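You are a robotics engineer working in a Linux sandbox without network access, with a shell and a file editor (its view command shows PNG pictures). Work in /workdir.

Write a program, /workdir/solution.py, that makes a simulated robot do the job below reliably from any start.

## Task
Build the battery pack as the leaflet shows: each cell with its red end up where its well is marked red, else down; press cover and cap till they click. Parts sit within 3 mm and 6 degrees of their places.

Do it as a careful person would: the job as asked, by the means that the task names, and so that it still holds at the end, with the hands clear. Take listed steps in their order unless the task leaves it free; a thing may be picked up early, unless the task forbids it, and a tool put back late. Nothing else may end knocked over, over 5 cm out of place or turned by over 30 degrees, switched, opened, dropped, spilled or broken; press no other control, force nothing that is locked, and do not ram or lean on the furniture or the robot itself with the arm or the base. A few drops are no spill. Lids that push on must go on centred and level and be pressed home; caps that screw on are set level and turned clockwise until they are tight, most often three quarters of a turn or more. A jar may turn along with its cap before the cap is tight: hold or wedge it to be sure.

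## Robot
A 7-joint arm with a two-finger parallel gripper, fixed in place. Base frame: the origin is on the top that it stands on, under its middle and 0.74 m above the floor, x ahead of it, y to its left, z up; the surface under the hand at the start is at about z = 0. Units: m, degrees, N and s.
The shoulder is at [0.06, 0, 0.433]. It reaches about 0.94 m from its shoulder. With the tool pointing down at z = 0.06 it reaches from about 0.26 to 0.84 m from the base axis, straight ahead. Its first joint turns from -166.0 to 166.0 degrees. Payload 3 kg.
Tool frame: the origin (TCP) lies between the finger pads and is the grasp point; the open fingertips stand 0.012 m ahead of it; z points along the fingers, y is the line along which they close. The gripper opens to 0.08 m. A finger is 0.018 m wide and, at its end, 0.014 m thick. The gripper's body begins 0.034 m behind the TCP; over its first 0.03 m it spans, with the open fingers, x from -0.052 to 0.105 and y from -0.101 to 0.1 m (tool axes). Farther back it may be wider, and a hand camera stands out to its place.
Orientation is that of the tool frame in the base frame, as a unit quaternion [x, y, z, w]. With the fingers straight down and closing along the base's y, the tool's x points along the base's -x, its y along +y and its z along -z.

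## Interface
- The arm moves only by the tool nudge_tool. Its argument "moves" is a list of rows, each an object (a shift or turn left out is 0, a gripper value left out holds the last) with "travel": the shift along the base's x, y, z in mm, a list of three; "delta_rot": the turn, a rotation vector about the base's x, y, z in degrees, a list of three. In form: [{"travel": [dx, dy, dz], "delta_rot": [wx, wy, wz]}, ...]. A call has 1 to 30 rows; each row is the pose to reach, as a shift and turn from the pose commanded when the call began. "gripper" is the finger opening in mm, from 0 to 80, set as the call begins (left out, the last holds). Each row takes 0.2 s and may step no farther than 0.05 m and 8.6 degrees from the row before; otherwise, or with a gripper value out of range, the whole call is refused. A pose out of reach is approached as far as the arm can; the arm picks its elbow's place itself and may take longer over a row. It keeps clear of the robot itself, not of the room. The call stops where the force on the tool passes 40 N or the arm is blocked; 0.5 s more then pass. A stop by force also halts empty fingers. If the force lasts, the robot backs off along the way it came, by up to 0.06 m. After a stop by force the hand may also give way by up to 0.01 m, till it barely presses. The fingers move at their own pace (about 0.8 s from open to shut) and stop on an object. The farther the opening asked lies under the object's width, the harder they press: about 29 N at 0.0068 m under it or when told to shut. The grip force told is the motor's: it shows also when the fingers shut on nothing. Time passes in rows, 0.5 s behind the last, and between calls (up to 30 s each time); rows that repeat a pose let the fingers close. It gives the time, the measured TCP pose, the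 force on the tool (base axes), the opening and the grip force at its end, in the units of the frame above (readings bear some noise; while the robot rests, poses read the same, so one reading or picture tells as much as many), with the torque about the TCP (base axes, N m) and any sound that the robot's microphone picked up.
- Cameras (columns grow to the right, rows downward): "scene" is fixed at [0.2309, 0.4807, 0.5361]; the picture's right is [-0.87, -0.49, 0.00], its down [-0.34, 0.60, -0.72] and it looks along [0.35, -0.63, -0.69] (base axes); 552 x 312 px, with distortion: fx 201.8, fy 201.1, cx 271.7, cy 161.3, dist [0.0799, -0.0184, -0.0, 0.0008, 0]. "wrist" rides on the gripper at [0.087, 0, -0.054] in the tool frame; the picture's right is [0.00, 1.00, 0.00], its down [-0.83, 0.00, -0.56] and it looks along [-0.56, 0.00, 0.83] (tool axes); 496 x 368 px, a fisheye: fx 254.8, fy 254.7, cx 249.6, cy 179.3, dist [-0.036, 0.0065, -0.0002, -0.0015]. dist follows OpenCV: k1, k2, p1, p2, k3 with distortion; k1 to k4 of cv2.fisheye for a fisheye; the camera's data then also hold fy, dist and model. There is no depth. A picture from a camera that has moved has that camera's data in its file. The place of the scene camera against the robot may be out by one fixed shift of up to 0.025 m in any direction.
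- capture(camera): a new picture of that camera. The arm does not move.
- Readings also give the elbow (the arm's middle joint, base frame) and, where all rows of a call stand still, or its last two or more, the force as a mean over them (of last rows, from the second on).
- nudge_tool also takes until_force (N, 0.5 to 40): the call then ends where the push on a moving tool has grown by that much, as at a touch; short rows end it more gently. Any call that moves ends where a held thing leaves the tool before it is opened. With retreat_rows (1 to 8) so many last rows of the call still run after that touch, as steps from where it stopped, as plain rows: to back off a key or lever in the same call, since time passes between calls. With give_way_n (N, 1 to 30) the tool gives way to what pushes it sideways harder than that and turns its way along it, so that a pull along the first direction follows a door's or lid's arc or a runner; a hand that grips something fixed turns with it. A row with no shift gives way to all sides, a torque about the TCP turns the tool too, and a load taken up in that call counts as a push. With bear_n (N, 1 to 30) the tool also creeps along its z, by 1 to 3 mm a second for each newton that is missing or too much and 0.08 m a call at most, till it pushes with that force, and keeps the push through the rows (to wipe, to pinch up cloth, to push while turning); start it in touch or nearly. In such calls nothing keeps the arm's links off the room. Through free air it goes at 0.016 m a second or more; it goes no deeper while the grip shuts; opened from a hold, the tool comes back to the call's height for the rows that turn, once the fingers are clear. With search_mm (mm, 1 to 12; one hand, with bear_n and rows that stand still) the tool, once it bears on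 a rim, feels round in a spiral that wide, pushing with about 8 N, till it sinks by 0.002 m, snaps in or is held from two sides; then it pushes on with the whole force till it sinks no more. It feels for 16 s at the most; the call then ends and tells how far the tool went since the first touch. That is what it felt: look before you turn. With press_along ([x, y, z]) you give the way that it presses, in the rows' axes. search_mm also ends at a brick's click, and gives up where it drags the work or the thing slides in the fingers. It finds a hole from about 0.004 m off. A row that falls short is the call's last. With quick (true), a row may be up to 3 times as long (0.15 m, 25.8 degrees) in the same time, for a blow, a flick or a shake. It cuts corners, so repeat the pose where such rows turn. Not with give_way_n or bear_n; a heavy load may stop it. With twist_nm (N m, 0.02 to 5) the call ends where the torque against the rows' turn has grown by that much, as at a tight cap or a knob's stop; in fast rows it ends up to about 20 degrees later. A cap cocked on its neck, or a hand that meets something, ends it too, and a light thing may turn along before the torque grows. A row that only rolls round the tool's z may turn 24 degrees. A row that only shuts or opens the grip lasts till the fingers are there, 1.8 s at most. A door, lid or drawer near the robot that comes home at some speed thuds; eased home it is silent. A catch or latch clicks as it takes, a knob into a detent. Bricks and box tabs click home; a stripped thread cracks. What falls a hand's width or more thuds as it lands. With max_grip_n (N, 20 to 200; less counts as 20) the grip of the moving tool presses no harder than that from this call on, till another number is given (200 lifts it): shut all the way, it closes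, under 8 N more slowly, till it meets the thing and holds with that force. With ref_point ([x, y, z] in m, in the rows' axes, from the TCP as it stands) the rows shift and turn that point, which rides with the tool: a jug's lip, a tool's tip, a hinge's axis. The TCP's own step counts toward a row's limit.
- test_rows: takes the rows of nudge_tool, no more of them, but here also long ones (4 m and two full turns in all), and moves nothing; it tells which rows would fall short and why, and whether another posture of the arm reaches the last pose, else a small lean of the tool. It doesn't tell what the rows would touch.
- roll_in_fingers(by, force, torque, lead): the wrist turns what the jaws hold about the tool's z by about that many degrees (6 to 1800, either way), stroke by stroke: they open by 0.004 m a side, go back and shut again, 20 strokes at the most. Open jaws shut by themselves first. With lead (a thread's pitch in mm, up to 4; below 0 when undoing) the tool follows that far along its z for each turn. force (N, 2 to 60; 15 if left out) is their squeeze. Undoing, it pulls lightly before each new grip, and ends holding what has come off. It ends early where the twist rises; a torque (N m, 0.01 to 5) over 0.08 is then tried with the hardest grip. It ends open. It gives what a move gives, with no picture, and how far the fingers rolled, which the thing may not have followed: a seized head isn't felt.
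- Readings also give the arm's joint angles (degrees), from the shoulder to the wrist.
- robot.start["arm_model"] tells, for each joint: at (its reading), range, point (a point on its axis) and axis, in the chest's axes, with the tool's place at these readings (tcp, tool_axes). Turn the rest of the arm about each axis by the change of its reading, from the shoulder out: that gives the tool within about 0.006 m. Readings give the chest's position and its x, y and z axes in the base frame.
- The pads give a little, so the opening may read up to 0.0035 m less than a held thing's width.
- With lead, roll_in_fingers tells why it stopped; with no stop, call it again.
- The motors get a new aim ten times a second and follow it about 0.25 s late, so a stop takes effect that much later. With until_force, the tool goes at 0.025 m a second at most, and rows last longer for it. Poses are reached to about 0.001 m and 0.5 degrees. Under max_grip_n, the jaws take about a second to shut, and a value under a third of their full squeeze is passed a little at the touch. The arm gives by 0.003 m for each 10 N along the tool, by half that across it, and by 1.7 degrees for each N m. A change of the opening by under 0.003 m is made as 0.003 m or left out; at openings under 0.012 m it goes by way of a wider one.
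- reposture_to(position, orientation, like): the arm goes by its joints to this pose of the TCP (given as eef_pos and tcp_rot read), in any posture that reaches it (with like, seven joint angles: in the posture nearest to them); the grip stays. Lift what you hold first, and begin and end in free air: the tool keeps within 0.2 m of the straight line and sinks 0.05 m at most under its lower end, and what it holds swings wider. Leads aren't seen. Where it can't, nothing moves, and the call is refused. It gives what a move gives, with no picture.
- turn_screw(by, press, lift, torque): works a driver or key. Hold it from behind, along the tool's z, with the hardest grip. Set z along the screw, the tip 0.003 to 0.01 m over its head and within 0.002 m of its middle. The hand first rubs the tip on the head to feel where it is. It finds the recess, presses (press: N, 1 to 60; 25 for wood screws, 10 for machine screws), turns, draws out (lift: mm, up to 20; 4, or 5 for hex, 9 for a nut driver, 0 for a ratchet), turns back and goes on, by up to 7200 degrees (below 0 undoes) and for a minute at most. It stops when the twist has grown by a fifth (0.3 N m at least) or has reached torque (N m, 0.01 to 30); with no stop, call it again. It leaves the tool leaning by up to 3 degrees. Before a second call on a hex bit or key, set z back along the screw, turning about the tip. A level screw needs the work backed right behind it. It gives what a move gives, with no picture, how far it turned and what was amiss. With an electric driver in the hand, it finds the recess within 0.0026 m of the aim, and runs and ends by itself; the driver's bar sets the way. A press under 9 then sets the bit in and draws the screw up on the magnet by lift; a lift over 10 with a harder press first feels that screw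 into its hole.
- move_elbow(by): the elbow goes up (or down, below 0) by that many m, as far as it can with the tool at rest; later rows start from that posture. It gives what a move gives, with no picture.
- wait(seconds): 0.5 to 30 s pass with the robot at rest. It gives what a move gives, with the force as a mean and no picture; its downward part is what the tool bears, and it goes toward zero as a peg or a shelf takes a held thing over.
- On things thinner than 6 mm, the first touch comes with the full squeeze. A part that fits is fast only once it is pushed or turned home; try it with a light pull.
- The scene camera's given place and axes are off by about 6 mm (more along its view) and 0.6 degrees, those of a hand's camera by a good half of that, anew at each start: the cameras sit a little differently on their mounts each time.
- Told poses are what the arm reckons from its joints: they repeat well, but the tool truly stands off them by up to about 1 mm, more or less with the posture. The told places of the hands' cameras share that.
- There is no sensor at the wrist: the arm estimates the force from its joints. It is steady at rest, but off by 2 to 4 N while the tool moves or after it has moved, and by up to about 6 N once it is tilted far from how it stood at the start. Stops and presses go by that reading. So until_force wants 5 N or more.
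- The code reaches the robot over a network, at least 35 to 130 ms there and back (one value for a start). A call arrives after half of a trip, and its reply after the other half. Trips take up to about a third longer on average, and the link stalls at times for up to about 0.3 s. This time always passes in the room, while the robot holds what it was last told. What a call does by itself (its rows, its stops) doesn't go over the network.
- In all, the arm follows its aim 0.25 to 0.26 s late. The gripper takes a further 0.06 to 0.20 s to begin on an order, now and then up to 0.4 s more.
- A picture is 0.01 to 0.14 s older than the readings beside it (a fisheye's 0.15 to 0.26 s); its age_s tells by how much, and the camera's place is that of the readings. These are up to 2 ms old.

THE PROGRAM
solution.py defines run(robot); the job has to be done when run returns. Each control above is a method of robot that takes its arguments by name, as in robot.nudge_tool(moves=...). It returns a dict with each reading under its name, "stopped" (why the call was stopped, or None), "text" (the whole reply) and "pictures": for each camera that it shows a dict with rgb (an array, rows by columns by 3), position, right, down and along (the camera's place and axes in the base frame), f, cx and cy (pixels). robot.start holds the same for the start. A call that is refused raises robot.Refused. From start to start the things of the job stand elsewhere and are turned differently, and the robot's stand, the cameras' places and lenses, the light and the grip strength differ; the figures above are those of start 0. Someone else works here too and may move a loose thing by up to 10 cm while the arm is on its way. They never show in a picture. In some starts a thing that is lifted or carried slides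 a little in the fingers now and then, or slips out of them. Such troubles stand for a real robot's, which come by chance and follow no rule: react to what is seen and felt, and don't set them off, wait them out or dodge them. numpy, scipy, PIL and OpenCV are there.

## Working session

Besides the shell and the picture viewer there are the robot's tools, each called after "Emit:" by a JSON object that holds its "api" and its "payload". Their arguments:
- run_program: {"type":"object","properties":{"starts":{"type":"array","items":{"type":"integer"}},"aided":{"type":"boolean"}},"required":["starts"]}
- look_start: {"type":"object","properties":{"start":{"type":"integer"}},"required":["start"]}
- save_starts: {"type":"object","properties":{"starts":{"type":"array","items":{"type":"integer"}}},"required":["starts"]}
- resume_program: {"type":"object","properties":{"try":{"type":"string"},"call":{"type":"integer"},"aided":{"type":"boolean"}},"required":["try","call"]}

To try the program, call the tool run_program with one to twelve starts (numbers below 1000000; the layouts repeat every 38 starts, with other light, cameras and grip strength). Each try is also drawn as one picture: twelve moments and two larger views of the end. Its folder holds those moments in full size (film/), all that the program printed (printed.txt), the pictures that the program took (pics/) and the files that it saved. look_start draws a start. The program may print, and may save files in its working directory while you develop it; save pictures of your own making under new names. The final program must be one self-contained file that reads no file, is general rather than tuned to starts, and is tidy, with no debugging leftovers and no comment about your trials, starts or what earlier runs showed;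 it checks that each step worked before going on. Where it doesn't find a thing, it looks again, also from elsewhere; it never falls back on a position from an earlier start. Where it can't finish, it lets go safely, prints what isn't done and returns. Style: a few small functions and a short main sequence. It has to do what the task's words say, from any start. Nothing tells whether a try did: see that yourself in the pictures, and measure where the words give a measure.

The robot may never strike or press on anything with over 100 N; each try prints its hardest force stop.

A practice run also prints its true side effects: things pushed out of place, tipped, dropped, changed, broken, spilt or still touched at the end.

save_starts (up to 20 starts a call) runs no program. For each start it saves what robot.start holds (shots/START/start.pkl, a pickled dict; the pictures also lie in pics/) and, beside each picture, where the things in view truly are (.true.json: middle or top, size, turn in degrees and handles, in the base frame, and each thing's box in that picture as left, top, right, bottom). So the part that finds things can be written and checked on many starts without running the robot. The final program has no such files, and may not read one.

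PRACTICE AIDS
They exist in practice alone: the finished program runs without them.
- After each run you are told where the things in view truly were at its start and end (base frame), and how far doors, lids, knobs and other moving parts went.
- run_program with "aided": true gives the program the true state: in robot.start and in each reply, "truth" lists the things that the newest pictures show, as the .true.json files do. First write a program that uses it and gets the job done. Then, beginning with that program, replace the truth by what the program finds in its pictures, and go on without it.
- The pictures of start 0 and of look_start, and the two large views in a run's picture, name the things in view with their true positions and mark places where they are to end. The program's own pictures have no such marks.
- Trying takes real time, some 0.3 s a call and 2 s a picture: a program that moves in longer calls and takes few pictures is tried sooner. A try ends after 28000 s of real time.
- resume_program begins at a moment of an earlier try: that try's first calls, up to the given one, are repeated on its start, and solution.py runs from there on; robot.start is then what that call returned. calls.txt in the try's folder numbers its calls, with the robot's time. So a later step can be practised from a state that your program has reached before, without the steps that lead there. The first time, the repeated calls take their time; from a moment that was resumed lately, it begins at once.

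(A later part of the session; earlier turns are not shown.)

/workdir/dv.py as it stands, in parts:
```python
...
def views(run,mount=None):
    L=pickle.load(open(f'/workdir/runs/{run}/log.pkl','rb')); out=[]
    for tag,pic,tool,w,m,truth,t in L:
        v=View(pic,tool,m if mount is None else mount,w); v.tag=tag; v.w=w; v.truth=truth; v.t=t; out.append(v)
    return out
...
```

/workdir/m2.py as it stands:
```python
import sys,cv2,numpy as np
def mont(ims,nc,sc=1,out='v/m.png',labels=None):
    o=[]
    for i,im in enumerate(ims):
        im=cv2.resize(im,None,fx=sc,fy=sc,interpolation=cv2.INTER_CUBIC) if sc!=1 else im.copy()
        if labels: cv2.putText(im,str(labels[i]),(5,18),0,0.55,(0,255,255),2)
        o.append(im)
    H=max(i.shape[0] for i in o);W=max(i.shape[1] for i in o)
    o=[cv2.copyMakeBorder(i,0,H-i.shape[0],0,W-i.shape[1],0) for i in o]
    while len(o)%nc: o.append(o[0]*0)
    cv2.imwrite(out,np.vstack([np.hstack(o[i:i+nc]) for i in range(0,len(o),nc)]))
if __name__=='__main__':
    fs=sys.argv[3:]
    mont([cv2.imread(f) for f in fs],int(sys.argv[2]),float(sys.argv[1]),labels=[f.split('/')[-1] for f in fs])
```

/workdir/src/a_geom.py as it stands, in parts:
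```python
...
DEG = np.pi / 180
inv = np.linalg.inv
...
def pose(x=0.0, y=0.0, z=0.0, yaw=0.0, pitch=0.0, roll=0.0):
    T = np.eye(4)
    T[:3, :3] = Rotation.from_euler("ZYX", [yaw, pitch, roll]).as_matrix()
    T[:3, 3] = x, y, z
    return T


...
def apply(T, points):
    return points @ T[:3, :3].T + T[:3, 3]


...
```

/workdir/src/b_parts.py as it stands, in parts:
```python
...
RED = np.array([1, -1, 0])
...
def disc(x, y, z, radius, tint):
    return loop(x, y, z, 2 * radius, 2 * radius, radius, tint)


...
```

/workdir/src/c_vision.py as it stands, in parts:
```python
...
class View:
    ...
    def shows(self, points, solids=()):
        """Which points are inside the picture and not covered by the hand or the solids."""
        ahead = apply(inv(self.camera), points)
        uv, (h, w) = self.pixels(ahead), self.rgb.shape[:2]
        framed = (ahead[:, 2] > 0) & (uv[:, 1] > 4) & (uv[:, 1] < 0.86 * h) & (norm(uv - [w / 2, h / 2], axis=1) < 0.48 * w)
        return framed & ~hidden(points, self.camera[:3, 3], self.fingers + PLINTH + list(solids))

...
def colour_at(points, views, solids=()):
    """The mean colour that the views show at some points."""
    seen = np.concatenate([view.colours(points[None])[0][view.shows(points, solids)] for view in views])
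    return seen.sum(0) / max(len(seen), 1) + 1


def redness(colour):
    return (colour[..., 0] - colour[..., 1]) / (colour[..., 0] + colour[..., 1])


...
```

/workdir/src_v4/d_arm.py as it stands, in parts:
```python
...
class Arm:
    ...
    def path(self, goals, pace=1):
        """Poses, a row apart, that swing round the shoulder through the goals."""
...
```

```bash
cd /workdir; cat src/dev.py; cat n.sh; cat show.py; cat dv.py | head -60; ./n.sh 035_start104 68 80
```

```text
import pickle, sys, time, warnings
LOG = []
def fmt(T):
    if T is None: return None
    with warnings.catch_warnings():
        warnings.simplefilter('ignore'); n = numbers(T)
    return np.r_[n[:3] / MM, n[3:] / DEG].round(1).tolist()
def note(*a):
    s = ' '.join('%.2f' % v if isinstance(v, (float, np.floating)) else str(v) for v in a)
    TEXT.append('[%d] ' % len(LOG) + s)
TEXT = []
_look = Arm.look
def look(self):
    r = self.robot.capture(camera="wrist"); pic = r["pictures"]["wrist"]
    LOG.append((sys._getframe(1).f_code.co_name, pic, self.pose, self.opening, self.mount, r.get('truth'), self.state['time']))
    return View(pic, self.pose, self.mount, self.opening)
Arm.look = look
_attempt = Arm.attempt
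SKIP = ('stopped','text','time','eef_pos','tcp_rot','wrist_force','wrist_torque','gripper_width','finger_force','joint angles','elbow','chest position','chest axes','truth','pictures',"joints allow a turn about the tool's z of")
def attempt(self, *goals, **o):
    ok = _attempt(self, *goals, **o); s = self.state
    extra = {k: v for k, v in s.items() if k not in SKIP and 'mean' not in k and not k.startswith('stopped')}
    err = (self.pose - goals[-1])[:3, 3] / MM
    why = (s['stopped'] or '').split(': ', 1)[-1].replace("the force on the tool changed by as much as was asked; the commanded pose now lies on the row's line, as far along as the tool got", 'TOUCH')
    if (why and (why != 'TOUCH' or sys._getframe(1).f_code.co_name != 'enter')) or extra or 'bear_n' in o or o.get('gripper') == 0 or norm(err) > 2.5:
        note('   mv t=%.0f' % s['time'], o, 'err', err.round(1), why[:150], extra or '', 'F', s['wrist_force'], 'w', round(s['gripper_width'] / MM, 1), s['finger_force'])
    return ok
Arm.attempt = attempt
_run = run
def run(robot):
    t = time.process_time()
    try: _run(robot)
    except Exception:
        import traceback; note(traceback.format_exc()); print(traceback.format_exc().splitlines()[-1])
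    finally:
        note('cpu', time.process_time() - t)
        pickle.dump(LOG, open('log.pkl', 'wb')); open('notes.txt', 'w').write('\n'.join(TEXT) + '\n')
#!/bin/bash
# n.sh run from to [pattern] [width]
P=${4:-"  seen|track|in hand|lowered|seated|peck|unwound|cand|gripper.: 0.0"}
awk -v a=$2 -v b=$3 '{n=substr($1,2,length($1)-2)+0} n>=a && n<=b' runs/$1/notes.txt | grep -v -E "$P" | sed "s/{.out of reach, approached as far as the arm can.: //; s/(1 is at the shoulder)//" | cut -c1-${5:-200}
from dv import *
run=sys.argv[1]; V=views(run); idx=[int(a) for a in sys.argv[4:]]
mont([draw(V[i-1],[],float(sys.argv[3])) for i in idx],int(sys.argv[2]),labels=[f'{i} {V[i-1].tag}' for i in idx])
import sys,pickle,time
QUIET=False
for f in ('a_geom','b_parts','c_vision','d_arm','e_bench'): exec(open(f'/workdir/src/{f}.py').read())
from m2 import mont
def fmt(T,k=1): n=numbers(T); return np.r_[n[:3]/MM,n[3:]/DEG].round(k).tolist()
NOM=np.eye(4); NOM[:3,:3]=Rotation.from_matrix(np.array([[0,1,0],[-0.8264,0,-0.5631],[-0.5631,0,0.8264]]).T).as_matrix(); NOM[:3,3]=.087,0,-.054
def views(run,mount=None):
    L=pickle.load(open(f'/workdir/runs/{run}/log.pkl','rb')); out=[]
    for tag,pic,tool,w,m,truth,t in L:
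        v=View(pic,tool,m if mount is None else mount,w); v.tag=tag; v.w=w; v.truth=truth; v.t=t; out.append(v)
    return out
def startview(s):
    d=pickle.load(open(f'/workdir/shots/{s}/start.pkl','rb')); T=pose(*d['eef_pos']); T[:3,:3]=Rotation.from_quat(d['tcp_rot']).as_matrix()
    return View(d['pictures']['wrist'],T,NOM,.08)
def draw(v,items=(),sc=2,crop=None):
    im=cv2.resize(v.lens['rgb'][:,:,::-1],None,fx=sc,fy=sc,interpolation=cv2.INTER_CUBIC)
    for part,T in items:
        o=part.outline((inv(T)@v.camera)[:3,3]); P=apply(T,o[:,0]); P=P[v.shows(P,moved(T,part.solids))]
        for u in v.pixels(apply(inv(v.camera),P)): cv2.circle(im,tuple(((u+.5)*sc-.5).round().astype(int)),1,(255,255,0),-1)
    if crop: im=im[int(crop[1]*sc):int(crop[3]*sc),int(crop[0]*sc):int(crop[2]*sc)]
    return im
def note(*a): QUIET or print(*['%.2f'%v if isinstance(v,(float,np.floating)) else v for v in a])
[68] LANDED cover ([0.533, 0.274, 0.036], -85.0, 0)
[68] == cover [0.0, 0.0, 50.0]
[68]   plan cover [533.6, 273.2, 0.0, -85.3, 0.0, -0.0] grasp [26.0, 0.0, 68.0, 90.0, 0.0, 0.0] cost 0.24 0.04 unreached 0 0 twists [ 68. -11.]
[70]   near [534.3, 273.1, 0.0, -85.0, 0.0, -0.0] 0.75
[71]   gripped [1.0, -0.0, -0.7, -0.0, 0.1, 0.2] 0.65
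[71] RECOVERED cover ([0.533, 0.275, 0.036], -85.0, 0)
[71] SETBACK the robot refused: row 18 steps farther than a row can; nothing moved [535.6, 247.8, 68.7, -174.8, -0.1, -179.8]
[72]    mv t=706 {'until_force': 6} err [-0.   0.9 11.8] TOUCH  F [0.0, 0.4, -0.6] w 33.10 34.80
[76] == cover [0.0, 0.0, 50.0]
[76]   plan cover [585.5, 232.0, 0.0, -30.2, 0.0, -0.0] grasp [26.0, 0.0, 68.0, 90.0, 0.0, 0.0] cost 0.02 0.04 unreached 0 0 twists [  7. -11.]
[78]   near [585.8, 232.5, 0.0, -30.4, 0.0, -0.0] 0.81
[79]   gripped [-0.1, 0.0, 0.4, -0.1, 0.3, 0.1] 0.74
[79] RECOVERED cover ([0.584, 0.234, 0.036], -30.0, 0)
[79] DROP cover [610.1, 341.9, 53.4, -120.8, -34.3, 10.0]
```

```bash
cd /workdir; ./n.sh 035_start101 12 101 "track|in hand|lowered|seated|peck|unwound|gripper.: 0.0|seen (red|white|cell|spacer|link|cover)|==" 190
```

```text
[12]   gripped [1.0, -0.2, -0.4, 0.3, 0.3, 0.0] 0.82
[12] RECOVERED cap ([0.221, 0.416, 0.008], 179.0, 0)
[12] DROP cap [330.8, 250.8, 111.5, 71.1, 20.0, -35.9]
[15]    cand cap [169.4, 260.9, -1.2, -98.2, 3.1, -79.8] 0.84 1.45
[15]    cand cap [277.6, 314.9, 8.4, 50.1, 32.2, 5.0] 0.83 1.43
[15]   seen cap [277.6, 314.9, 8.4, 50.1, 32.2, 5.0] 0.83
[15]    cand cap [185.0, 233.7, 5.2, -93.7, -1.3, 3.5] 0.70 1.20
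[15]    cand cap [278.1, 316.7, 3.3, 135.3, 13.5, 18.1] 0.63 1.09
[15]    cand cap [187.3, 256.8, 7.0, -12.4, -19.6, 8.0] 0.62 1.07
[15] LANDED cap ([0.282, 0.317, 0.016], -133.0, 153)
[15]   plan cap [277.6, 314.9, 8.4, 50.1, 32.2, 5.0] grasp [0.0, 0.0, 17.0, 0.0, -15.0, 0.0] cost 1.26 1.10 unreached 0 0 twists [  51. -100.]
[16]   seen cap [277.7, 314.8, 8.4, 50.1, 32.2, 5.0] 0.77
[17]   near [277.7, 315.0, 8.4, 50.0, 32.2, 5.0] 0.54
[18]   gripped [0.7, -0.0, -0.1, -0.9, 0.4, 0.3] 0.42
[18] RECOVERED cap ([0.281, 0.318, 0.016], -131.0, 154)
[18] DROP cap [290.3, 158.9, 99.8, 157.2, 35.2, 20.9]
[21]    cand cap [217.3, 294.6, -3.0, 84.2, -18.1, 4.3] 0.87 1.49
[21]    cand cap [181.1, 264.2, -3.2, -12.5, 15.3, 9.9] 0.86 1.49
[21]    cand cap [366.7, 119.1, 18.4, 54.3, 0.8, -94.6] 0.76 1.31
[21]   seen cap [366.7, 119.1, 18.4, 54.3, 0.8, -94.6] 0.76
[21]    cand cap [470.2, 237.5, 11.6, 11.8, 77.2, -169.8] 0.70 1.21
[21]    cand cap [366.6, 118.6, 16.7, -155.6, -80.7, 120.0] 0.69 1.19
[21]    cand cap [362.1, 114.0, -13.3, 34.8, 23.4, 34.6] 0.48 0.83
[21]    cand cap [353.5, 132.2, 20.4, 55.3, -5.0, -6.6] 0.43 0.75
[21]    cand cap [246.8, 258.4, 40.0, 176.8, -4.4, 19.9] 0.42 0.72
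[21]    cand cap [247.0, 260.8, 17.5, 85.0, 0.6, 7.8] 0.41 0.71
[21]    cand cap [250.0, 237.8, 56.5, 85.1, 0.1, -22.2] 0.41 0.71
[21] LANDED cap ([0.36, 0.124, 0.019], -127.0, 90)
[21]   plan cap [366.7, 119.1, 18.4, 54.3, 0.8, -94.6] grasp [0.0, -11.0, 7.4, 90.0, -90.0, 0.0] cost 5.02 0.32 unreached 0 0 twists [-77.  92.]
[22]   seen cap [366.2, 120.0, 18.4, 53.7, 0.8, -94.6] 0.63
[23]   near [365.3, 120.7, 18.4, 55.7, 0.8, -94.6] 0.46
[24]   gripped [0.8, 0.0, -0.3, -1.1, 0.1, 0.3] 0.50
[25]   SLID [2.9, 0.2, 0.8, -0.0, -8.5, -0.0] 0.65
[25]    mv t=225 {'until_force': 6} err [ 0.5 -0.3 11.5] TOUCH  F [3.3, 1.2, 0.0] w 40.70 31.90
[26]   seen cap [381.3, 341.0, 18.5, 89.2, 0.0, -90.0] 0.93
[26]   plan cap [381.3, 341.0, 18.5, 89.2, 0.0, -90.0] grasp [0.0, -11.0, 7.4, 90.0, -90.0, 0.0] cost 10.54 0.25 unreached 0 0 twists [-87.  72.]
[27]   seen cap [366.7, 341.1, 18.5, -91.1, 0.0, -90.0] 1.00
[27] SETBACK the cap is not where it was seen [373.3, 340.7, 108.9, -0.8, -0.1, -179.7]
[30]    cand cap [546.7, 186.8, -7.5, 176.9, 22.9, 10.0] 0.76 1.32
[30]    cand cap [459.7, 160.1, 0.3, 7.0, 1.0, 4.7] 0.73 1.25
[30]   seen cap [459.7, 160.1, 0.3, 7.0, 1.0, 4.7] 0.73
[30]    cand cap [435.5, 165.8, 1.2, 4.4, 4.0, 25.9] 0.67 1.15
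[30]    cand cap [386.1, 224.6, 12.4, 8.1, -13.6, -112.8] 0.56 0.97
[30]    cand cap [414.2, 208.3, 41.5, 94.2, -1.4, -3.0] 0.53 0.92
[30]    cand cap [374.0, 261.9, 18.3, 91.1, 4.7, -3.5] 0.50 0.86
[30]    cand cap [216.6, 256.0, 30.2, 97.5, -3.9, -9.0] 0.45 0.77
[30]    cand cap [379.6, 203.8, 21.7, -71.3, 46.8, -130.4] 0.43 0.74
[30]   plan cap [459.7, 160.1, 0.3, 7.0, 1.0, 4.7] grasp [0.0, 0.0, 17.0, 0.0, 15.0, 0.0] cost 14.61 1.03 unreached 0 0 twists [58. 80.]
[31]   seen cap [397.3, 148.2, -0.0, 99.4, 0.0, 0.0] 0.51
[31] SETBACK the cap is not where it was seen [460.3, 158.6, 103.9, -171.9, -16.3, 175.2]
[34]    cand link board [429.2, 311.7, -5.3, 179.9, -0.1, -111.0] 1.00 1.72
[34]    cand link board [429.5, 149.5, 0.0, -171.1, 0.0, 0.0] 0.95 1.64
[34]    cand link board [429.5, 149.5, 0.0, -171.1, 0.0, 0.0] 0.95 1.63
[34]    cand link board [325.0, 256.1, -6.6, 90.4, 0.2, 96.6] 0.81 1.40
[34]    cand link board [326.1, 255.0, -7.0, -90.1, 0.1, -94.0] 0.80 1.38
[34]    cand link board [326.8, 255.0, -6.8, -90.1, 0.2, -92.7] 0.80 1.37
[34]    cand link board [454.4, 153.4, 0.0, 8.9, 0.0, 0.0] 0.64 0.95
[34]    cand link board [405.6, 257.8, 0.2, 179.0, 1.1, -24.2] 0.47 0.82
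[34]    cand link board [379.2, 229.9, -10.2, 172.6, 12.8, -1.8] 0.46 0.80
[34]    cand link board [369.4, 271.4, -8.0, 179.9, -5.9, -0.3] 0.45 0.77
[34]    cand cap [302.6, 26.9, 32.9, -107.7, 26.8, -82.9] 0.73 1.25
[34]    cand cap [312.1, 16.5, 26.2, 68.0, 39.0, -76.1] 0.67 1.15
[34]    cand cap [312.9, 17.7, 27.0, 62.1, 43.4, -82.8] 0.66 1.14
[34]    cand cap [441.9, 257.2, -8.1, 89.6, -16.0, -10.3] 0.64 1.11
[34]    cand cap [309.3, 10.6, 22.1, -128.0, 66.3, 87.1] 0.62 1.08
[34]    cand cap [297.3, 16.3, 21.7, -109.0, -52.3, -82.7] 0.58 1.00
[34]    cand cap [297.9, 16.6, 22.8, -113.4, -50.2, -81.1] 0.56 0.96
[34]    cand cap [541.7, 207.1, 0.5, -3.2, 4.3, 0.0] 0.56 0.96
[34]    cand cap [390.1, 323.5, 29.0, 107.6, -16.8, -42.5] 0.53 0.91
[34]    cand cap [390.6, 322.6, 30.1, 104.9, -18.3, -40.6] 0.52 0.89
[34]    cand cap [390.6, 322.0, 29.9, 103.3, -18.0, -39.2] 0.51 0.88
[34]    cand cap [615.9, 285.8, 11.1, 12.3, 89.6, -124.8] 0.50 0.86
[34]    cand cap [451.7, 247.1, 5.7, 81.8, 41.0, -80.8] 0.47 0.81
[34]    cand cap [385.5, 248.1, 4.6, 90.1, 1.0, 5.4] 0.46 0.80
[34]    cand cap [443.6, 250.7, 2.8, -98.4, -24.5, -76.1] 0.45 0.78
[34]    cand cap [386.1, 248.9, 4.1, -3.2, -2.8, 7.6] 0.44 0.77
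[34]    cand cap [387.9, 300.7, 16.6, 95.9, -10.1, 7.0] 0.42 0.73
[34]    cand cap [446.6, 239.4, 22.6, 156.0, 84.1, -25.3] 0.41 0.71
[38]    cand cap [532.0, 503.1, 44.0, -2.0, 0.2, 88.4] 0.96 1.66
[38]    cand cap [366.6, 340.6, 18.3, 88.9, -0.3, 89.7] 0.94 1.41
[38]   seen cap [366.6, 340.6, 18.3, 88.9, -0.3, 89.7] 0.94
[38]    cand cap [458.0, 501.2, 23.0, 86.9, -36.6, 39.2] 0.75 1.29
[38]    cand cap [529.3, 486.7, 49.4, 89.3, -30.2, 18.0] 0.59 1.02
[38]    cand cap [533.3, 481.5, 59.4, 92.8, -51.1, -13.9] 0.54 0.94
[38]    cand cap [374.6, 343.5, 4.4, 80.8, -17.4, -40.3] 0.58 0.86
[38]    cand cap [377.1, 342.4, 10.5, 90.0, -6.1, -42.1] 0.53 0.79
[38]   plan cap [366.6, 340.6, 18.3, -91.1, 0.3, -89.7] grasp [0.0, -11.0, 7.4, 90.0, -90.0, 0.0] cost 12.64 0.25 unreached 0 0 twists [93. 72.]
[39]   seen cap [367.4, 340.8, 18.3, 89.1, -0.3, 89.7] 0.97
[40]   near [367.3, 341.2, 18.3, -90.7, 0.3, -89.7] 0.96
[40]    mv t=408 {'until_force': 8} err [-0.2 -0.5  2.8] TOUCH  F [0.8, 2.4, -1.4] w 58.70 0.40
[41]   gripped [-0.1, -0.3, -2.7, 0.2, 0.3, -0.1] 0.86
[42]    mv t=418 {'until_force': 6} err [-0.7  0.1 12.1] TOUCH  F [1.2, 2.6, -4.8] w 40.50 32.00
[43]   seen cap [286.6, 357.0, 18.5, -60.7, 0.0, -90.0] 0.79
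[43]   plan cap [286.6, 357.0, 18.5, -60.7, 0.0, -90.0] grasp [0.0, -11.0, 17.0, -90.0, 50.0, -0.0] cost 4.88 6.03 unreached 0 0 twists [-108.  -66.]
[44]   seen cap [286.5, 356.5, 18.5, -60.7, 0.0, -90.0] 0.95
[45]   near [290.0, 354.8, 18.5, -60.9, 0.0, -90.0] 0.00
[45] SETBACK the cap is not where it was seen [301.4, 364.6, 51.1, 29.1, 39.6, 179.9]
[48]    cand cap [405.7, 236.6, 64.6, 12.9, -3.0, 27.6] 0.70 1.20
[48]   seen cap [405.7, 236.6, 64.6, 12.9, -3.0, 27.6] 0.70
[48]    cand cap [396.3, 210.9, 41.5, 98.4, -2.3, -4.3] 0.62 1.07
[48]    cand cap [217.3, 278.9, 1.0, 86.2, -1.2, -12.0] 0.60 1.03
[48]    cand cap [423.4, 262.4, 17.8, 91.2, -0.8, -8.1] 0.53 0.91
[48]    cand cap [403.8, 202.6, 21.1, 1.7, 9.4, -82.7] 0.50 0.86
[48]    cand cap [406.9, 204.9, 26.1, -116.0, 75.5, 147.9] 0.50 0.86
[48]    cand cap [390.8, 245.2, 28.1, 36.2, -29.5, -118.0] 0.47 0.80
[48]    cand cap [426.7, 258.4, 13.3, 104.6, 10.9, 5.9] 0.44 0.76
[48]    cand cap [414.3, 202.3, 21.9, 111.6, -80.1, 170.2] 0.44 0.76
[48]    cand cap [423.3, 237.1, 55.5, 9.7, -9.6, -18.3] 0.43 0.74
[48]   plan cap [405.7, 236.6, 64.6, 12.9, -3.0, 27.6] grasp [0.0, 0.0, 17.0, 90.0, 0.0, 0.0] cost 1.48 0.03 unreached 0 0 twists [-26. -10.]
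[49] SETBACK the cap is not where it was seen [406.2, 228.8, 159.3, -76.1, 27.2, -176.7]
[49]    mv t=506 {} err [ -2.9  -1.  -43.4]  'row 2 (row 2: joint 5, 6 at its end ; short by 0.004 m and 1.0 degrees)'} F [0.8, 1.8, -3.2] w 58.90 0.10
[49]   unwinding [11.3, 21.1, 13.3, 123.3, -163.0, -33.0, 85.7]
[52]    cand cap [555.1, 156.6, -6.2, -178.3, -66.9, 84.8] 0.90 1.55
[52]    cand cap [560.3, 156.6, -9.3, -3.8, -20.0, -88.5] 0.83 1.44
[52]    cand cap [578.9, 254.6, 2.7, 176.6, -23.3, -88.1] 0.75 1.29
[52]    cand cap [543.6, 209.3, -2.7, 178.7, -6.5, -0.6] 0.73 1.26
[52]    cand cap [229.0, 217.0, 0.2, -4.6, 5.5, -62.1] 0.73 1.25
[52]    cand cap [227.9, 217.1, -2.4, -92.6, -65.0, -2.7] 0.73 1.25
[52]    cand cap [229.6, 213.4, -6.4, 164.5, 41.9, 73.4] 0.71 1.22
[52]    cand cap [242.7, 221.6, 7.7, 4.5, 35.6, -33.8] 0.56 0.96
[52]    cand cap [340.0, 390.9, 19.8, 101.2, 65.0, 78.3] 0.55 0.95
[52]    cand cap [345.7, 404.7, 13.9, 119.3, -68.1, -66.1] 0.54 0.93
[52]    cand cap [593.0, 246.6, 24.4, 36.9, -3.0, -89.6] 0.51 0.87
[52]    cand cap [285.8, 370.5, 5.9, 147.2, -8.4, -52.0] 0.49 0.73
[52]    cand cap [285.6, 370.6, 5.7, 148.1, -8.0, -52.7] 0.48 0.73
[52]    cand cap [328.1, 328.4, 59.8, 55.1, 4.2, -24.7] 0.41 0.71
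[56]    cand cap [532.6, 504.9, 43.0, -3.7, -1.6, 87.8] 1.00 1.72
[56]    cand cap [299.8, 364.0, 18.6, -60.4, 1.8, 89.8] 0.93 1.61
[56]   seen cap [299.8, 364.0, 18.6, -60.4, 1.8, 89.8] 0.93
[56]    cand cap [533.2, 485.6, 46.4, 82.3, 3.1, -4.1] 0.64 1.10
[56]    cand cap [475.9, 480.5, 52.9, 98.6, -3.2, 7.2] 0.53 0.92
[56]    cand cap [286.9, 367.0, 10.9, 150.7, -53.3, -34.9] 0.51 0.76
[56]    cand cap [306.7, 361.6, 30.4, -13.5, -30.9, 39.2] 0.41 0.71
[56]   unwinding [102.9, -19.9, -73.9, 150.3, -30.5, 39.8, -23.3]
[56]   plan cap [299.8, 364.0, 18.6, 119.6, -1.8, -89.8] grasp [0.0, -11.0, 7.4, -90.0, 90.0, 0.0] cost 0.34 0.31 unreached 0 0 twists [ 72. -88.]
[57]   seen cap [299.4, 364.1, 18.6, -59.9, 1.8, 89.8] 0.88
[58]   near [300.2, 364.5, 18.6, 117.9, -1.8, -89.8] 0.66
[59]   gripped [-0.2, 0.0, -0.3, 2.1, -0.1, -0.1] 0.00
[60]   SLID [0.6, 0.1, 0.1, -0.8, -0.5, 1.9] 0.64
[60]    mv t=622 {'until_force': 6} err [-0.1 -0.2 12.1] TOUCH  F [3.4, 0.5, -2.8] w 40.50 32.30
[61]   seen cap [384.0, 342.6, 18.5, 90.4, 0.0, -90.0] 0.75
[61]   unwinding [-13.6, -13.3, 63.4, 151.1, 20.0, 37.0, -59.5]
[61]   draw cap [384.0, 342.6, 18.5, 90.4, 0.0, -90.0] [42. 42.  0.] ([376.5, 342.6, 48.5, 90.0, 0.0, 0.0], np.float64(0.007908379379702169))
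[61]    mv t=661 {'gripper': 0} err [ 0.2 -0.2 -0.4]   F [2.7, 2.4, -3.2] w 0.00 22.90
[61]    mv t=665 {'until_force': 5} err [-0.2 -1.  12.7] TOUCH  F [1.5, 2.0, -2.3] w 0.00 22.60
[61]    mv t=668 {'bear_n': 5, 'press_along': [0, 0, -1]} err [-0.4  0.5 -0.2]   F [-0.2, -0.6, 3.2] w 0.00 23.10
[61] SETBACK the hand could not get at the cap [418.5, 385.5, 49.0, -90.0, 0.0, 179.7]
[61]    mv t=669 {} err [-0.3 -1.3 -2.8]   F [1.2, 1.0, -2.9] w 0.00 22.80
[61]    mv t=674 {'gripper': 80} err [ 0.5 -0.5 -2.6]   F [4.2, 0.2, -3.1] w 79.90 0.10
[62]    mv t=678 {'gripper': 80} err [ 0.6 -0.8 -3. ]   F [1.2, 3.0, -2.4] w 79.90 0.00
[64]    cand cap [542.4, 177.1, -8.2, 48.4, 71.8, -132.2] 0.71 1.23
[64]    cand cap [538.4, 204.5, 15.7, 87.7, 0.7, -99.5] 0.68 1.18
[64]    cand cap [568.0, 238.3, 1.8, 1.4, -6.1, 2.2] 0.67 1.16
[64]    cand cap [538.6, 203.9, 15.6, 86.6, 1.5, -98.7] 0.66 1.15
[64]    cand cap [535.5, 199.3, 20.1, -164.4, -79.5, 165.0] 0.66 1.15
[64]    cand cap [541.0, 240.4, 28.3, -96.1, -22.5, -3.8] 0.66 1.13
[64]    cand cap [263.2, 289.0, 48.8, 175.4, 8.6, -0.7] 0.65 1.11
[64]   seen cap [263.2, 289.0, 48.8, 175.4, 8.6, -0.7] 0.65
[64]    cand cap [535.7, 233.2, 38.1, 84.8, 11.8, -100.8] 0.64 1.10
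[64]    cand cap [535.5, 235.8, 40.6, 129.7, -75.0, -133.9] 0.63 1.09
[64]    cand cap [263.1, 289.0, 48.8, -4.4, -8.5, 0.6] 0.62 1.07
[64]    cand cap [523.5, 173.3, -0.9, -80.0, 68.0, -75.7] 0.60 1.04
[64]    cand cap [533.7, 240.8, 29.1, -97.7, -32.3, -42.1] 0.58 1.00
[64]    cand cap [536.7, 235.7, 35.2, 88.0, 0.0, -102.4] 0.56 0.96
[64]    cand cap [441.6, 249.4, 9.0, 114.0, -29.1, 13.2] 0.55 0.95
[64]    cand cap [390.0, 214.2, 37.3, 4.4, -3.7, 16.8] 0.55 0.94
[64]    cand cap [536.2, 243.1, 37.8, -30.1, 77.3, 153.4] 0.55 0.94
[64]    cand cap [427.2, 265.8, 19.9, 91.4, -9.4, -2.2] 0.52 0.89
[64]    cand cap [464.1, 229.8, 52.7, 110.5, -20.9, -3.3] 0.47 0.81
[64]   plan cap [263.2, 289.0, 48.8, -4.6, -8.6, 0.7] grasp [0.0, 0.0, 17.0, 90.0, 0.0, 0.0] cost 0.48 0.03 unreached 0 0 twists [ 15. -10.]
[65] SETBACK the cap is not where it was seen [259.8, 289.1, 146.0, -94.3, 0.6, -171.4]
[68]    cand cap [423.8, 383.9, 18.8, 90.0, -0.5, -90.3] 0.97 1.67
[68]   seen cap [423.8, 383.9, 18.8, 90.0, -0.5, -90.3] 0.97
[68]    cand cap [423.0, 383.5, 20.3, 48.1, 81.4, -137.5] 0.75 1.30
[68]    cand cap [435.1, 160.9, 6.1, 12.4, -6.9, 3.8] 0.75 1.29
[68]    cand cap [422.6, 382.9, 20.8, -137.0, -82.3, 142.0] 0.74 1.28
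[68]    cand cap [435.3, 161.0, 5.9, 18.2, -10.1, 3.5] 0.73 1.26
[68]    cand cap [409.4, 383.3, 17.9, 102.5, -9.0, -5.0] 0.56 0.96
[68]    cand cap [425.7, 391.9, -1.6, 100.5, -13.8, 9.9] 0.55 0.95
[68]    cand cap [391.6, 152.7, 21.5, 101.7, -3.4, -93.1] 0.54 0.93
[68]    cand cap [416.5, 383.5, 20.8, -96.6, -7.5, 116.0] 0.54 0.93
[68]    cand cap [391.2, 154.6, 23.7, 73.7, 82.3, -118.4] 0.53 0.91
[68]    cand cap [425.2, 390.0, -1.6, 15.0, 15.6, 16.0] 0.52 0.89
[68]    cand cap [393.5, 179.6, 17.0, 3.0, -4.7, 8.0] 0.51 0.89
[68]    cand cap [385.3, 200.1, 53.1, 98.4, -26.7, -0.6] 0.49 0.85
[68]    cand cap [389.4, 170.0, 14.7, 90.4, 32.2, -100.6] 0.48 0.83
[68]    cand cap [379.1, 154.4, 16.8, 118.3, -51.3, 72.2] 0.48 0.82
[68]    cand cap [376.9, 155.2, 22.6, -83.7, -45.1, -80.9] 0.47 0.81
[68]    cand cap [389.8, 169.5, 19.3, -176.5, -81.8, -174.9] 0.46 0.80
[68]    cand cap [377.7, 154.0, 21.2, -81.5, -23.8, -80.1] 0.41 0.72
[68]   plan cap [423.8, 383.9, 18.8, 90.0, -0.5, -90.3] grasp [0.0, -11.0, 7.4, -90.0, 90.0, 0.0] cost 0.35 0.31 unreached 0 0 twists [ 92. -88.]
[69]   seen cap [423.8, 384.3, 18.8, 90.6, -0.5, -90.3] 1.00
[70]   near [424.0, 384.3, 18.8, 90.7, -0.5, -90.3] 0.93
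[71]   gripped [0.1, -0.3, -0.2, 1.2, 0.2, -0.3] 0.80
[72]    mv t=791 {'until_force': 6} err [-0.3 -0.5 12.1] TOUCH  F [3.0, 1.1, -1.8] w 40.50 31.70
[73]   seen cap [368.9, 342.6, 18.5, -90.6, 0.0, -90.0] 0.98
[73]   draw cap [368.9, 342.6, 18.5, -90.6, 0.0, -90.0] [42. 42.  0.] ([376.4, 342.5, 48.5, 90.0, 0.0, 0.0], np.float64(0.007922451391065266))
[73]    mv t=824 {'gripper': 0} err [-0.7  0.3 -0.2]   F [1.2, 0.4, -2.7] w 0.00 24.40
[73]    mv t=828 {'until_force': 5} err [-0.8  0.1 12.8] TOUCH  F [1.0, 1.6, -2.5] w 0.00 24.00
[73]    mv t=831 {'bear_n': 5, 'press_along': [0, 0, -1]} err [-0.1 -0.  -0.1]   F [-1.9, -0.7, 5.6] w 0.00 23.80
[73] SETBACK the hand could not get at the cap [418.7, 384.9, 49.2, -89.8, 0.1, 179.8]
[73]    mv t=832 {} err [-0.5 -0.3 -4. ]   F [2.7, 1.4, -3.3] w 0.00 24.10
[73]    mv t=836 {'gripper': 80} err [-0.7  0.2 -3.9]   F [4.0, 0.3, -3.1] w 79.90 0.10
[74]    mv t=841 {'gripper': 80} err [-0.2  0.  -3.9]   F [2.2, 2.1, -2.4] w 79.90 0.10
[76]    cand cap [523.9, 191.7, 11.7, -91.1, 1.7, -77.7] 0.89 1.53
[76]    cand cap [538.4, 204.1, 15.6, 87.3, 1.4, -101.6] 0.72 1.24
[76]    cand cap [523.6, 192.1, 12.3, -91.3, 1.5, -78.4] 0.71 1.22
[76]    cand cap [537.0, 205.9, 17.4, 84.1, 3.7, -100.3] 0.70 1.20
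[76]    cand cap [560.1, 231.0, 7.8, -179.6, 2.0, -4.3] 0.70 1.20
[76]    cand cap [537.8, 208.0, 18.1, 150.5, -78.5, -153.5] 0.66 1.14
[76]    cand cap [537.7, 236.0, 19.4, -27.8, 31.7, -40.2] 0.65 1.11
[76]    cand cap [523.7, 194.4, 13.6, -149.7, -75.9, -30.1] 0.63 1.09
[76]    cand cap [535.4, 233.7, 38.3, 84.2, 13.2, -100.8] 0.62 1.07
[76]   seen cap [535.4, 233.7, 38.3, 84.2, 13.2, -100.8] 0.62
[76]    cand cap [533.5, 239.6, 27.3, -97.5, -32.9, -41.7] 0.61 1.04
[76]    cand cap [533.7, 239.3, 26.8, -96.8, -33.1, -42.2] 0.60 1.04
[76]    cand cap [528.3, 226.3, 19.0, 124.9, -49.9, 53.7] 0.59 1.01
[76]    cand cap [263.3, 289.1, 49.0, -4.5, -8.1, 0.1] 0.63 0.94
[76]    cand cap [539.9, 240.6, 32.8, 78.0, 37.4, -115.8] 0.57 0.99
[76]    cand cap [427.5, 264.5, 17.2, 110.1, -6.9, -23.2] 0.56 0.96
[76]    cand cap [427.5, 264.5, 17.2, 110.4, -6.7, -23.3] 0.56 0.96
[76]    cand cap [533.4, 244.7, 42.8, 130.8, 74.3, -66.8] 0.54 0.94
[76]    cand cap [537.3, 240.1, 35.9, -154.8, -72.5, 153.6] 0.52 0.89
[76]    cand cap [390.1, 209.7, 40.3, -0.3, 2.0, -3.3] 0.50 0.86
[76]    cand cap [462.5, 238.5, 57.8, 6.6, -0.0, 17.4] 0.50 0.86
[76]    cand cap [530.3, 204.3, 11.4, 161.5, 78.2, -23.6] 0.49 0.84
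[76]    cand cap [382.7, 260.6, 12.7, 91.2, 0.8, -2.4] 0.48 0.83
[76]    cand cap [263.3, 283.0, 46.0, 125.7, 3.6, 0.3] 0.51 0.77
[76]    cand cap [420.4, 278.4, 57.3, -0.1, 4.0, -32.8] 0.43 0.74
[76]    cand cap [440.4, 283.5, 43.9, 3.5, -4.3, 5.5] 0.41 0.71
[76]   plan cap [535.4, 233.7, 38.3, 84.2, 13.2, -100.8] grasp [0.0, -11.0, 7.4, -90.0, 90.0, 0.0] cost 1.11 0.31 unreached 0 0 twists [ 75. -88.]
[77]   seen cap [535.6, 232.2, 38.3, -60.6, 73.0, 128.5] 0.40
[78]   near [534.7, 229.8, 38.3, 74.5, 13.2, -100.8] 0.31
[78] SETBACK the cap is not where it was seen [526.3, 235.2, 70.0, 176.8, 10.1, -166.7]
[81]    cand cap [360.8, 384.1, 31.9, 123.9, -64.6, -81.4] 0.82 1.42
[81]    cand cap [344.3, 384.6, 26.1, -50.2, 70.5, -73.7] 0.80 1.39
[81]    cand cap [417.2, 390.4, 10.3, 47.2, -32.3, 14.7] 0.59 1.01
[81]   seen cap [417.2, 390.4, 10.3, 47.2, -32.3, 14.7] 0.59
[81]    cand cap [432.2, 379.1, 25.5, 144.6, 2.6, -34.2] 0.51 0.89
[81]    cand cap [430.1, 379.7, 22.5, 148.8, 5.6, -24.8] 0.50 0.86
[81]    cand cap [366.9, 245.3, -5.0, -46.4, -2.6, -108.1] 0.47 0.81
[81]    cand cap [387.2, 249.8, 3.8, 88.0, -1.5, 4.2] 0.44 0.75
[81]    cand cap [543.5, 208.9, 0.1, 176.8, 6.7, 0.0] 0.42 0.73
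[81]    cand cap [417.8, 245.5, 30.0, 88.5, -32.1, 5.3] 0.41 0.71
[81]   plan cap [417.2, 390.4, 10.3, -132.8, 32.3, -14.7] grasp [-13.0, 0.0, 17.0, 180.0, 50.0, 0.0] cost 1.16 5.35 unreached 0 0 twists [ 33. -66.]
[82] SETBACK the cap is not where it was seen [421.9, 388.9, 111.7, -121.0, -16.5, 167.1]
[85]    cand cap [540.9, 173.0, -7.0, 148.3, -77.3, -150.5] 0.77 1.32
[85]    cand cap [533.1, 203.9, -1.9, 130.3, -45.4, 49.6] 0.76 1.31
[85]    cand cap [559.2, 233.7, 9.4, -7.0, 4.4, 8.6] 0.75 1.29
[85]    cand cap [538.1, 205.3, 16.4, 86.6, 1.0, -99.1] 0.72 1.25
[85]    cand cap [529.0, 214.5, 6.9, -104.1, -43.5, -62.1] 0.71 1.23
[85]    cand cap [540.1, 173.1, -5.2, -48.7, 76.1, 134.7] 0.71 1.22
[85]    cand cap [538.2, 192.7, 15.6, 84.3, 3.7, -99.0] 0.70 1.20
[85]    cand cap [535.3, 234.6, 39.1, 84.5, 13.8, -100.0] 0.68 1.02
[85]   seen cap [535.3, 234.6, 39.1, 84.5, 13.8, -100.0] 0.68
[85]    cand cap [535.2, 234.7, 39.2, 85.2, 12.8, -100.4] 0.67 1.00
[85]    cand cap [536.0, 242.5, 38.7, -155.7, -77.2, 154.1] 0.64 0.96
[85]    cand cap [536.1, 243.1, 38.5, -9.4, 78.3, 172.9] 0.63 0.94
[85]    cand cap [263.3, 289.4, 48.8, -3.8, -2.0, 1.2] 0.61 0.92
[85]    cand cap [427.0, 267.4, 19.6, 112.3, -9.5, -23.7] 0.55 0.95
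[85]    cand cap [520.6, 223.8, 35.3, 31.0, 77.6, 32.1] 0.53 0.91
[85]    cand cap [388.3, 232.0, 56.9, -10.9, 11.4, 7.7] 0.50 0.86
[85]    cand cap [437.9, 235.1, 2.5, -71.0, 12.4, 7.8] 0.46 0.80
[85]    cand cap [453.0, 219.2, 43.9, 83.9, -14.1, 8.3] 0.44 0.76
[85]   plan cap [535.3, 234.6, 39.1, 84.5, 13.8, -100.0] grasp [0.0, -11.0, 7.4, 90.0, -90.0, 0.0] cost 1.22 0.32 unreached 0 0 twists [-105.   92.]
[86] SETBACK the cap is not where it was seen [525.9, 237.9, 128.7, -2.9, -9.6, 165.8]
[89]    cand cap [350.0, 375.7, 32.3, -54.4, 66.3, -78.4] 0.84 1.44
[89]    cand cap [380.8, 243.2, 13.4, -48.9, -26.0, -88.9] 0.60 1.04
[89]    cand cap [450.3, 254.5, -2.0, 126.1, -21.1, -48.0] 0.58 1.01
[89]    cand cap [431.6, 378.7, 24.4, 147.1, 5.2, -27.3] 0.54 0.92
[89]    cand cap [431.6, 378.6, 24.4, 147.6, 5.8, -26.9] 0.54 0.92
[89]    cand cap [431.5, 378.7, 24.1, 148.0, 6.2, -27.2] 0.53 0.92
[89]    cand cap [386.3, 249.5, 3.3, 88.1, -0.5, 8.4] 0.49 0.85
[89]    cand cap [442.1, 248.9, 2.5, -91.4, -25.0, -86.7] 0.49 0.84
[89]    cand cap [386.5, 249.7, 3.5, 88.3, -1.3, 7.6] 0.47 0.81
[89]    cand cap [542.0, 206.7, 8.1, 177.9, -21.9, -0.5] 0.44 0.76
[89]    cand cap [453.8, 241.9, 60.5, -0.2, -0.1, -8.0] 0.41 0.70
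[93]    cand cap [531.7, 503.1, 43.8, -1.2, 1.1, 85.7] 0.98 1.69
[93]    cand cap [410.6, 383.9, 18.6, 89.5, 0.9, 89.9] 0.96 1.44
[93]   seen cap [410.6, 383.9, 18.6, 89.5, 0.9, 89.9] 0.96
[93]    cand cap [530.2, 483.2, 48.3, 97.6, 3.1, 7.9] 0.67 1.15
[93]    cand cap [530.0, 478.2, 54.3, 93.8, -5.3, 13.6] 0.59 1.02
[93]    cand cap [475.9, 478.8, 54.0, 97.6, -2.6, 5.6] 0.52 0.90
[93]    cand cap [423.5, 385.3, 16.2, 109.6, 0.9, -59.7] 0.50 0.75
[93]   plan cap [410.6, 383.9, 18.6, -90.5, -0.9, -89.9] grasp [0.0, -11.0, 17.0, -90.0, 50.0, -0.0] cost 6.80 6.03 unreached 0 0 twists [-88. -66.]
[94]   seen cap [411.3, 384.3, 18.6, 89.7, 0.9, 89.9] 0.89
[95]   near [410.3, 384.6, 18.6, -89.8, -0.9, -89.9] 0.70
[96]   gripped [-1.1, -0.6, 0.9, -3.5, -0.0, -2.7] 0.74
[97]    mv t=1109 {'until_force': 6} err [-0.7 -0.2 13.9] TOUCH  F [2.0, 1.4, -1.1] w 40.50 31.40
[98]   seen cap [229.4, 407.0, 0.0, -89.2, 0.0, 0.0] 1.00
[98]   unwinding [58.3, -6.5, 10.7, 151.9, 2.5, 34.6, -46.6]
[98]   plan cap [229.4, 407.0, 0.0, 90.8, 0.0, 0.0] grasp [0.0, 0.0, 17.0, 0.0, 0.0, 0.0] cost 0.09 0.28 unreached 0 0 twists [22. 80.]
[99]   seen cap [229.6, 407.0, -0.0, -89.1, 0.0, 0.0] 0.98
[100]   near [229.4, 407.4, 0.0, 90.7, 0.0, 0.0] 0.89
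[101]   gripped [0.7, -0.3, -0.1, -0.1, 0.0, 0.3] 0.82
[101] RECOVERED cap ([0.23, 0.407, 0.008], 91.0, 0)
[101] DROP cap [532.3, 92.8, 112.5, 145.9, 39.1, 15.0]
[101]    mv t=1140 {} err [-0.3 -0.4  0.3]  {'heard': 'thud, thud'} F [3.7, 2.3, -5.4] w 79.90 0.00
```

```bash
cd /workdir; python show.py 035_start101 3 1 13 14 15 16 17 18 19 20 21
```

```text
(no output)
```

View /workdir/v/m.png

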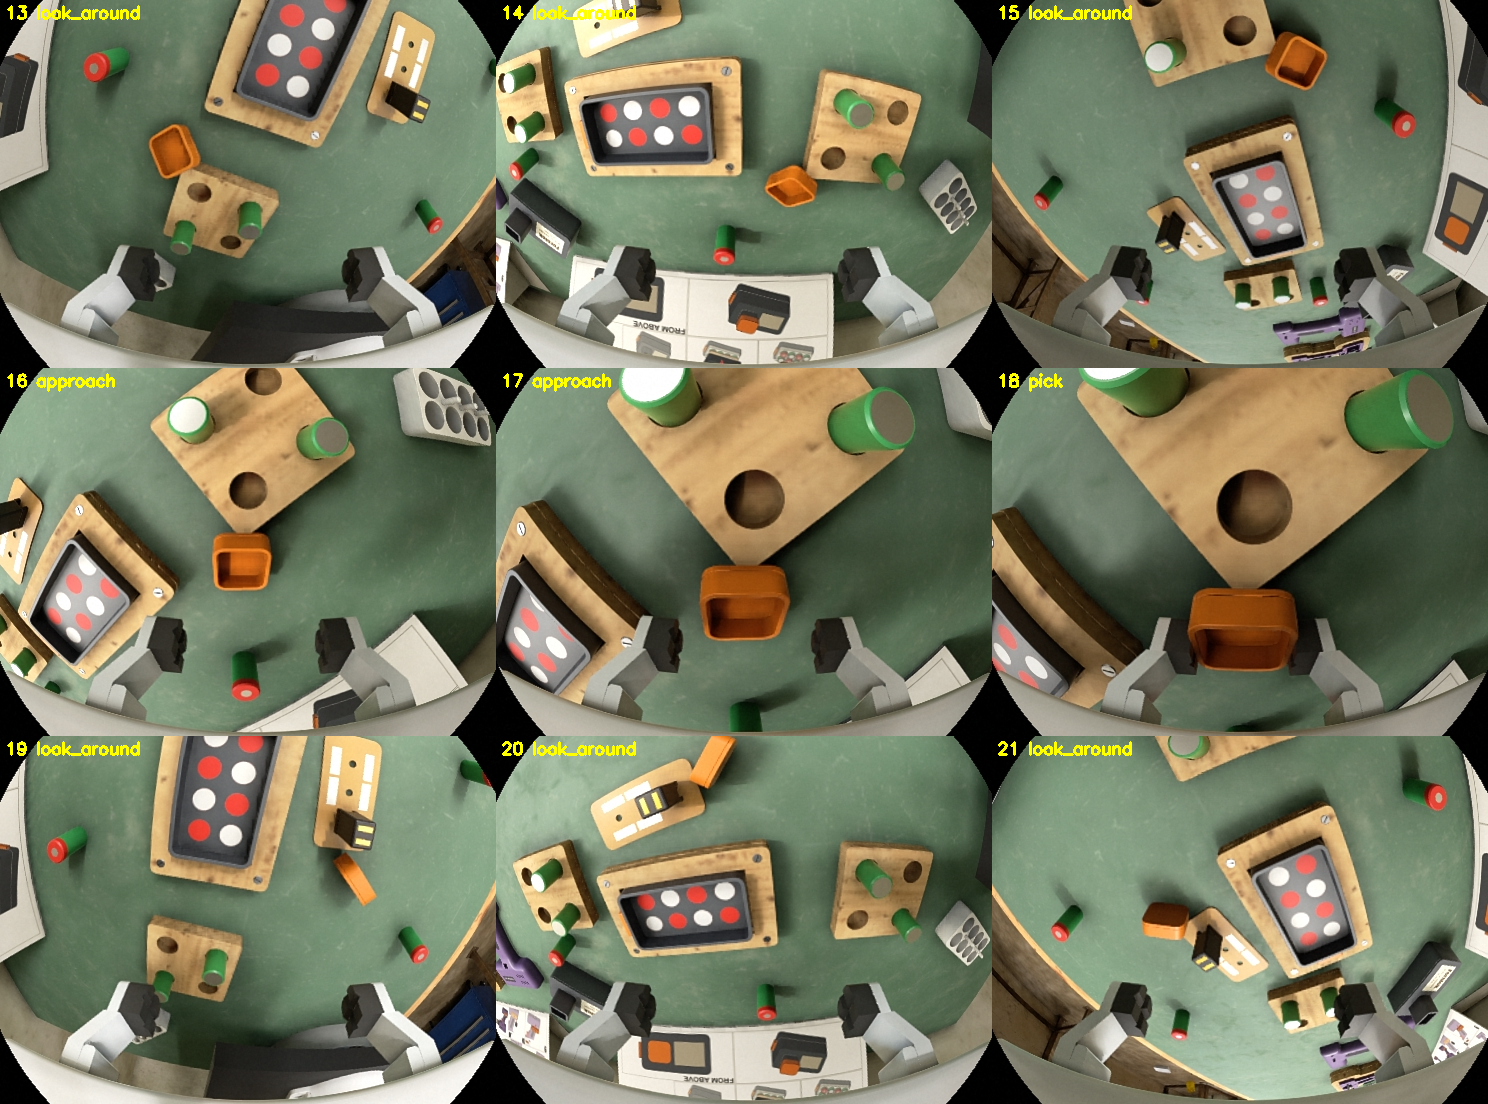

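```bash
cd /workdir; cat > t42.py <<'E'
from dv import *
import glob,os,dv
dv.QUIET=True
# cap vs wood colours in all runs with truth
rows=[]
for d in sorted(glob.glob('runs/0[23]*_start*')):
    run=os.path.basename(d)
    if not os.path.exists(d+'/log.pkl') or int(run[:3]) not in (26,27,28,29,30,31,32,33): continue
    try: V=views(run)
    except Exception as e: continue
    V=[v for v in V[:12]]
    m=V[-1].camera; mount=inv(V[-1].tool)@m
    caps=[];woods=[]
    for v in V:
        v.camera=v.tool@mount
        for t in v.truth or []:
            if t['name']=='cap' or t['name'].endswith(' cap'):
                T=pose(*t['centre'][:2],0,t['yaw']*DEG); P=apply(T,disc(0,0,7.4,6,RED)[:,0])
                if v.shows(P).all(): caps.append(colour_at(P,[v]))
            if 'stand' in t['name'] or 'tray' in t['name'] or 'block' in t['name']:
                T=pose(*t['centre'][:2],0,t['yaw']*DEG); P=apply(T,disc(0,0,17,6,RED)[:,0])
                if v.shows(P).all(): woods.append(colour_at(P,[v]))
    if caps and woods:
        c=np.array(caps); w=np.array(woods)
        f=lambda c:(c[:,0]-c[:,2])/(c[:,0]+c[:,2])
        print(run,len(c),'cap',np.median(c,0).round(), 'red %.2f-%.2f'%(redness(c).min(),redness(c).max()),'rb %.2f-%.2f'%(f(c).min(),f(c).max()),'wood',np.median(w,0).round(),'red %.2f'%np.median(redness(w)),'rb %.2f'%np.median(f(w)))
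    else: print(run,[t['name'] for t in V[2].truth or []][:30])
E
python t42.py | awk -F_ '!s[substr($2,1,8)]++' | head -60 | cut -c1-200
```

```text
026_start1 5 cap [203. 121.  25.] red 0.25-0.33 rb 0.62-0.81 wood [185. 148.  93.] red 0.11 rb 0.32
026_start10 8 cap [153.  75.  17.] red 0.32-0.35 rb 0.77-0.85 wood [160. 121.  79.] red 0.13 rb 0.33
026_start20 2 cap [128.  60.   8.] red 0.36-0.36 rb 0.88-0.89 wood [141. 115.  76.] red 0.14 rb 0.31
026_start3 5 cap [199. 105.  20.] red 0.31-0.37 rb 0.80-0.85 wood [198. 155.  99.] red 0.13 rb 0.34
026_start4 2 cap [187. 103.  26.] red 0.29-0.29 rb 0.75-0.76 wood [175. 144. 104.] red 0.09 rb 0.25
026_start5 7 cap [190. 105.  25.] red 0.27-0.31 rb 0.71-0.79 wood [213. 181. 124.] red 0.08 rb 0.27
027_start32 4 cap [180.  99.  26.] red 0.27-0.30 rb 0.73-0.77 wood [138. 117.  76.] red 0.07 rb 0.22
027_start6 4 cap [195. 107.  23.] red 0.28-0.34 rb 0.76-0.83 wood [196. 159. 101.] red 0.11 rb 0.32
027_start7 5 cap [220. 121.  27.] red 0.29-0.32 rb 0.75-0.82 wood [168. 130.  76.] red 0.13 rb 0.38
027_start8 2 cap [202. 112.  27.] red 0.29-0.29 rb 0.76-0.77 wood [191. 158. 112.] red 0.09 rb 0.27Traceback (most recent call last):
  File "/workdir/t42.py", line 12, in <module>
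    m=V[-1].camera; mount=inv(V[-1].tool)@m
      ~^^^^
IndexError: list index out of range
```

```bash
cd /workdir; sed -i 's/^    V=\[v for v in V\[:12\]\]/    V=V[:12]\n    if len(V)<10: continue/' t42.py; python t42.py | awk '{split($1,a,"_"); if(!s[a[2]]++) print $1,$2,$8,$10,$16,$18}' | cut -c1-100 | column -c 200
```

```text
bash: column: command not found
```

```bash
cd /workdir; python t42.py > o1.txt; sed -E 's/cap \[[^]]*\]//; s/\[[^]]*\]//' o1.txt | awk '{split($1,a,"_"); if(!s[a[2]]++) print a[2],$4,$6,$9,$11}' | paste - - - 
```

```text
start1 0.25-0.33 0.62-0.81 0.11 0.32	start10 0.32-0.35 0.77-0.85 0.13 0.33	start20 0.36-0.36 0.88-0.89 0.14 0.31
start3 0.31-0.37 0.80-0.85 0.13 0.34	start4 0.29-0.29 0.75-0.76 0.09 0.25	start5 0.27-0.31 0.71-0.79 0.08 0.27
start32 0.27-0.30 0.73-0.77 0.07 0.22	start6 0.28-0.34 0.76-0.83 0.11 0.32	start7 0.29-0.32 0.75-0.82 0.13 0.38
start8 0.29-0.29 0.76-0.77 0.09 0.27	start12 0.30-0.33 0.77-0.82 0.12 0.32	start13 0.19-0.22 0.45-0.62 0.10 0.29
start100 0.25-0.28 0.59-0.78 0.09 0.29	start101 0.27-0.32 0.71-0.82 0.09 0.28	start102 0.10-0.27 0.32-0.69 0.11 0.31
start103 0.23-0.35 0.72-0.79 0.11 0.32	start104 0.22-0.27 0.48-0.68 0.12 0.33	start105 0.32-0.39 0.58-0.83 0.13 0.33
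start106 0.30-0.31 0.74-0.79 0.10 0.29	start107 0.15-0.23 0.35-0.60 0.08 0.25	start108 0.30-0.32 0.76-0.86 0.12 0.33
start109 0.32-0.33 0.79-0.83 0.14 0.35	start110 0.17-0.27 0.36-0.65 0.11 0.28	start111 0.34-0.36 0.82-0.87 0.14 0.37
start112 0.13-0.25 0.33-0.69 0.09 0.28	start113 0.29-0.33 0.72-0.82 0.11 0.30	start114 0.18-0.28 0.41-0.69 0.12 0.32
start115 0.30-0.32 0.74-0.78 0.11 0.30	start116 0.19-0.30 0.43-0.80 0.11 0.30	start117 0.31-0.33 0.78-0.80 0.11 0.29
start118 0.34-0.34 0.84-0.85 0.14 0.35	start119 0.28-0.33 0.71-0.80 0.09 0.26	
```

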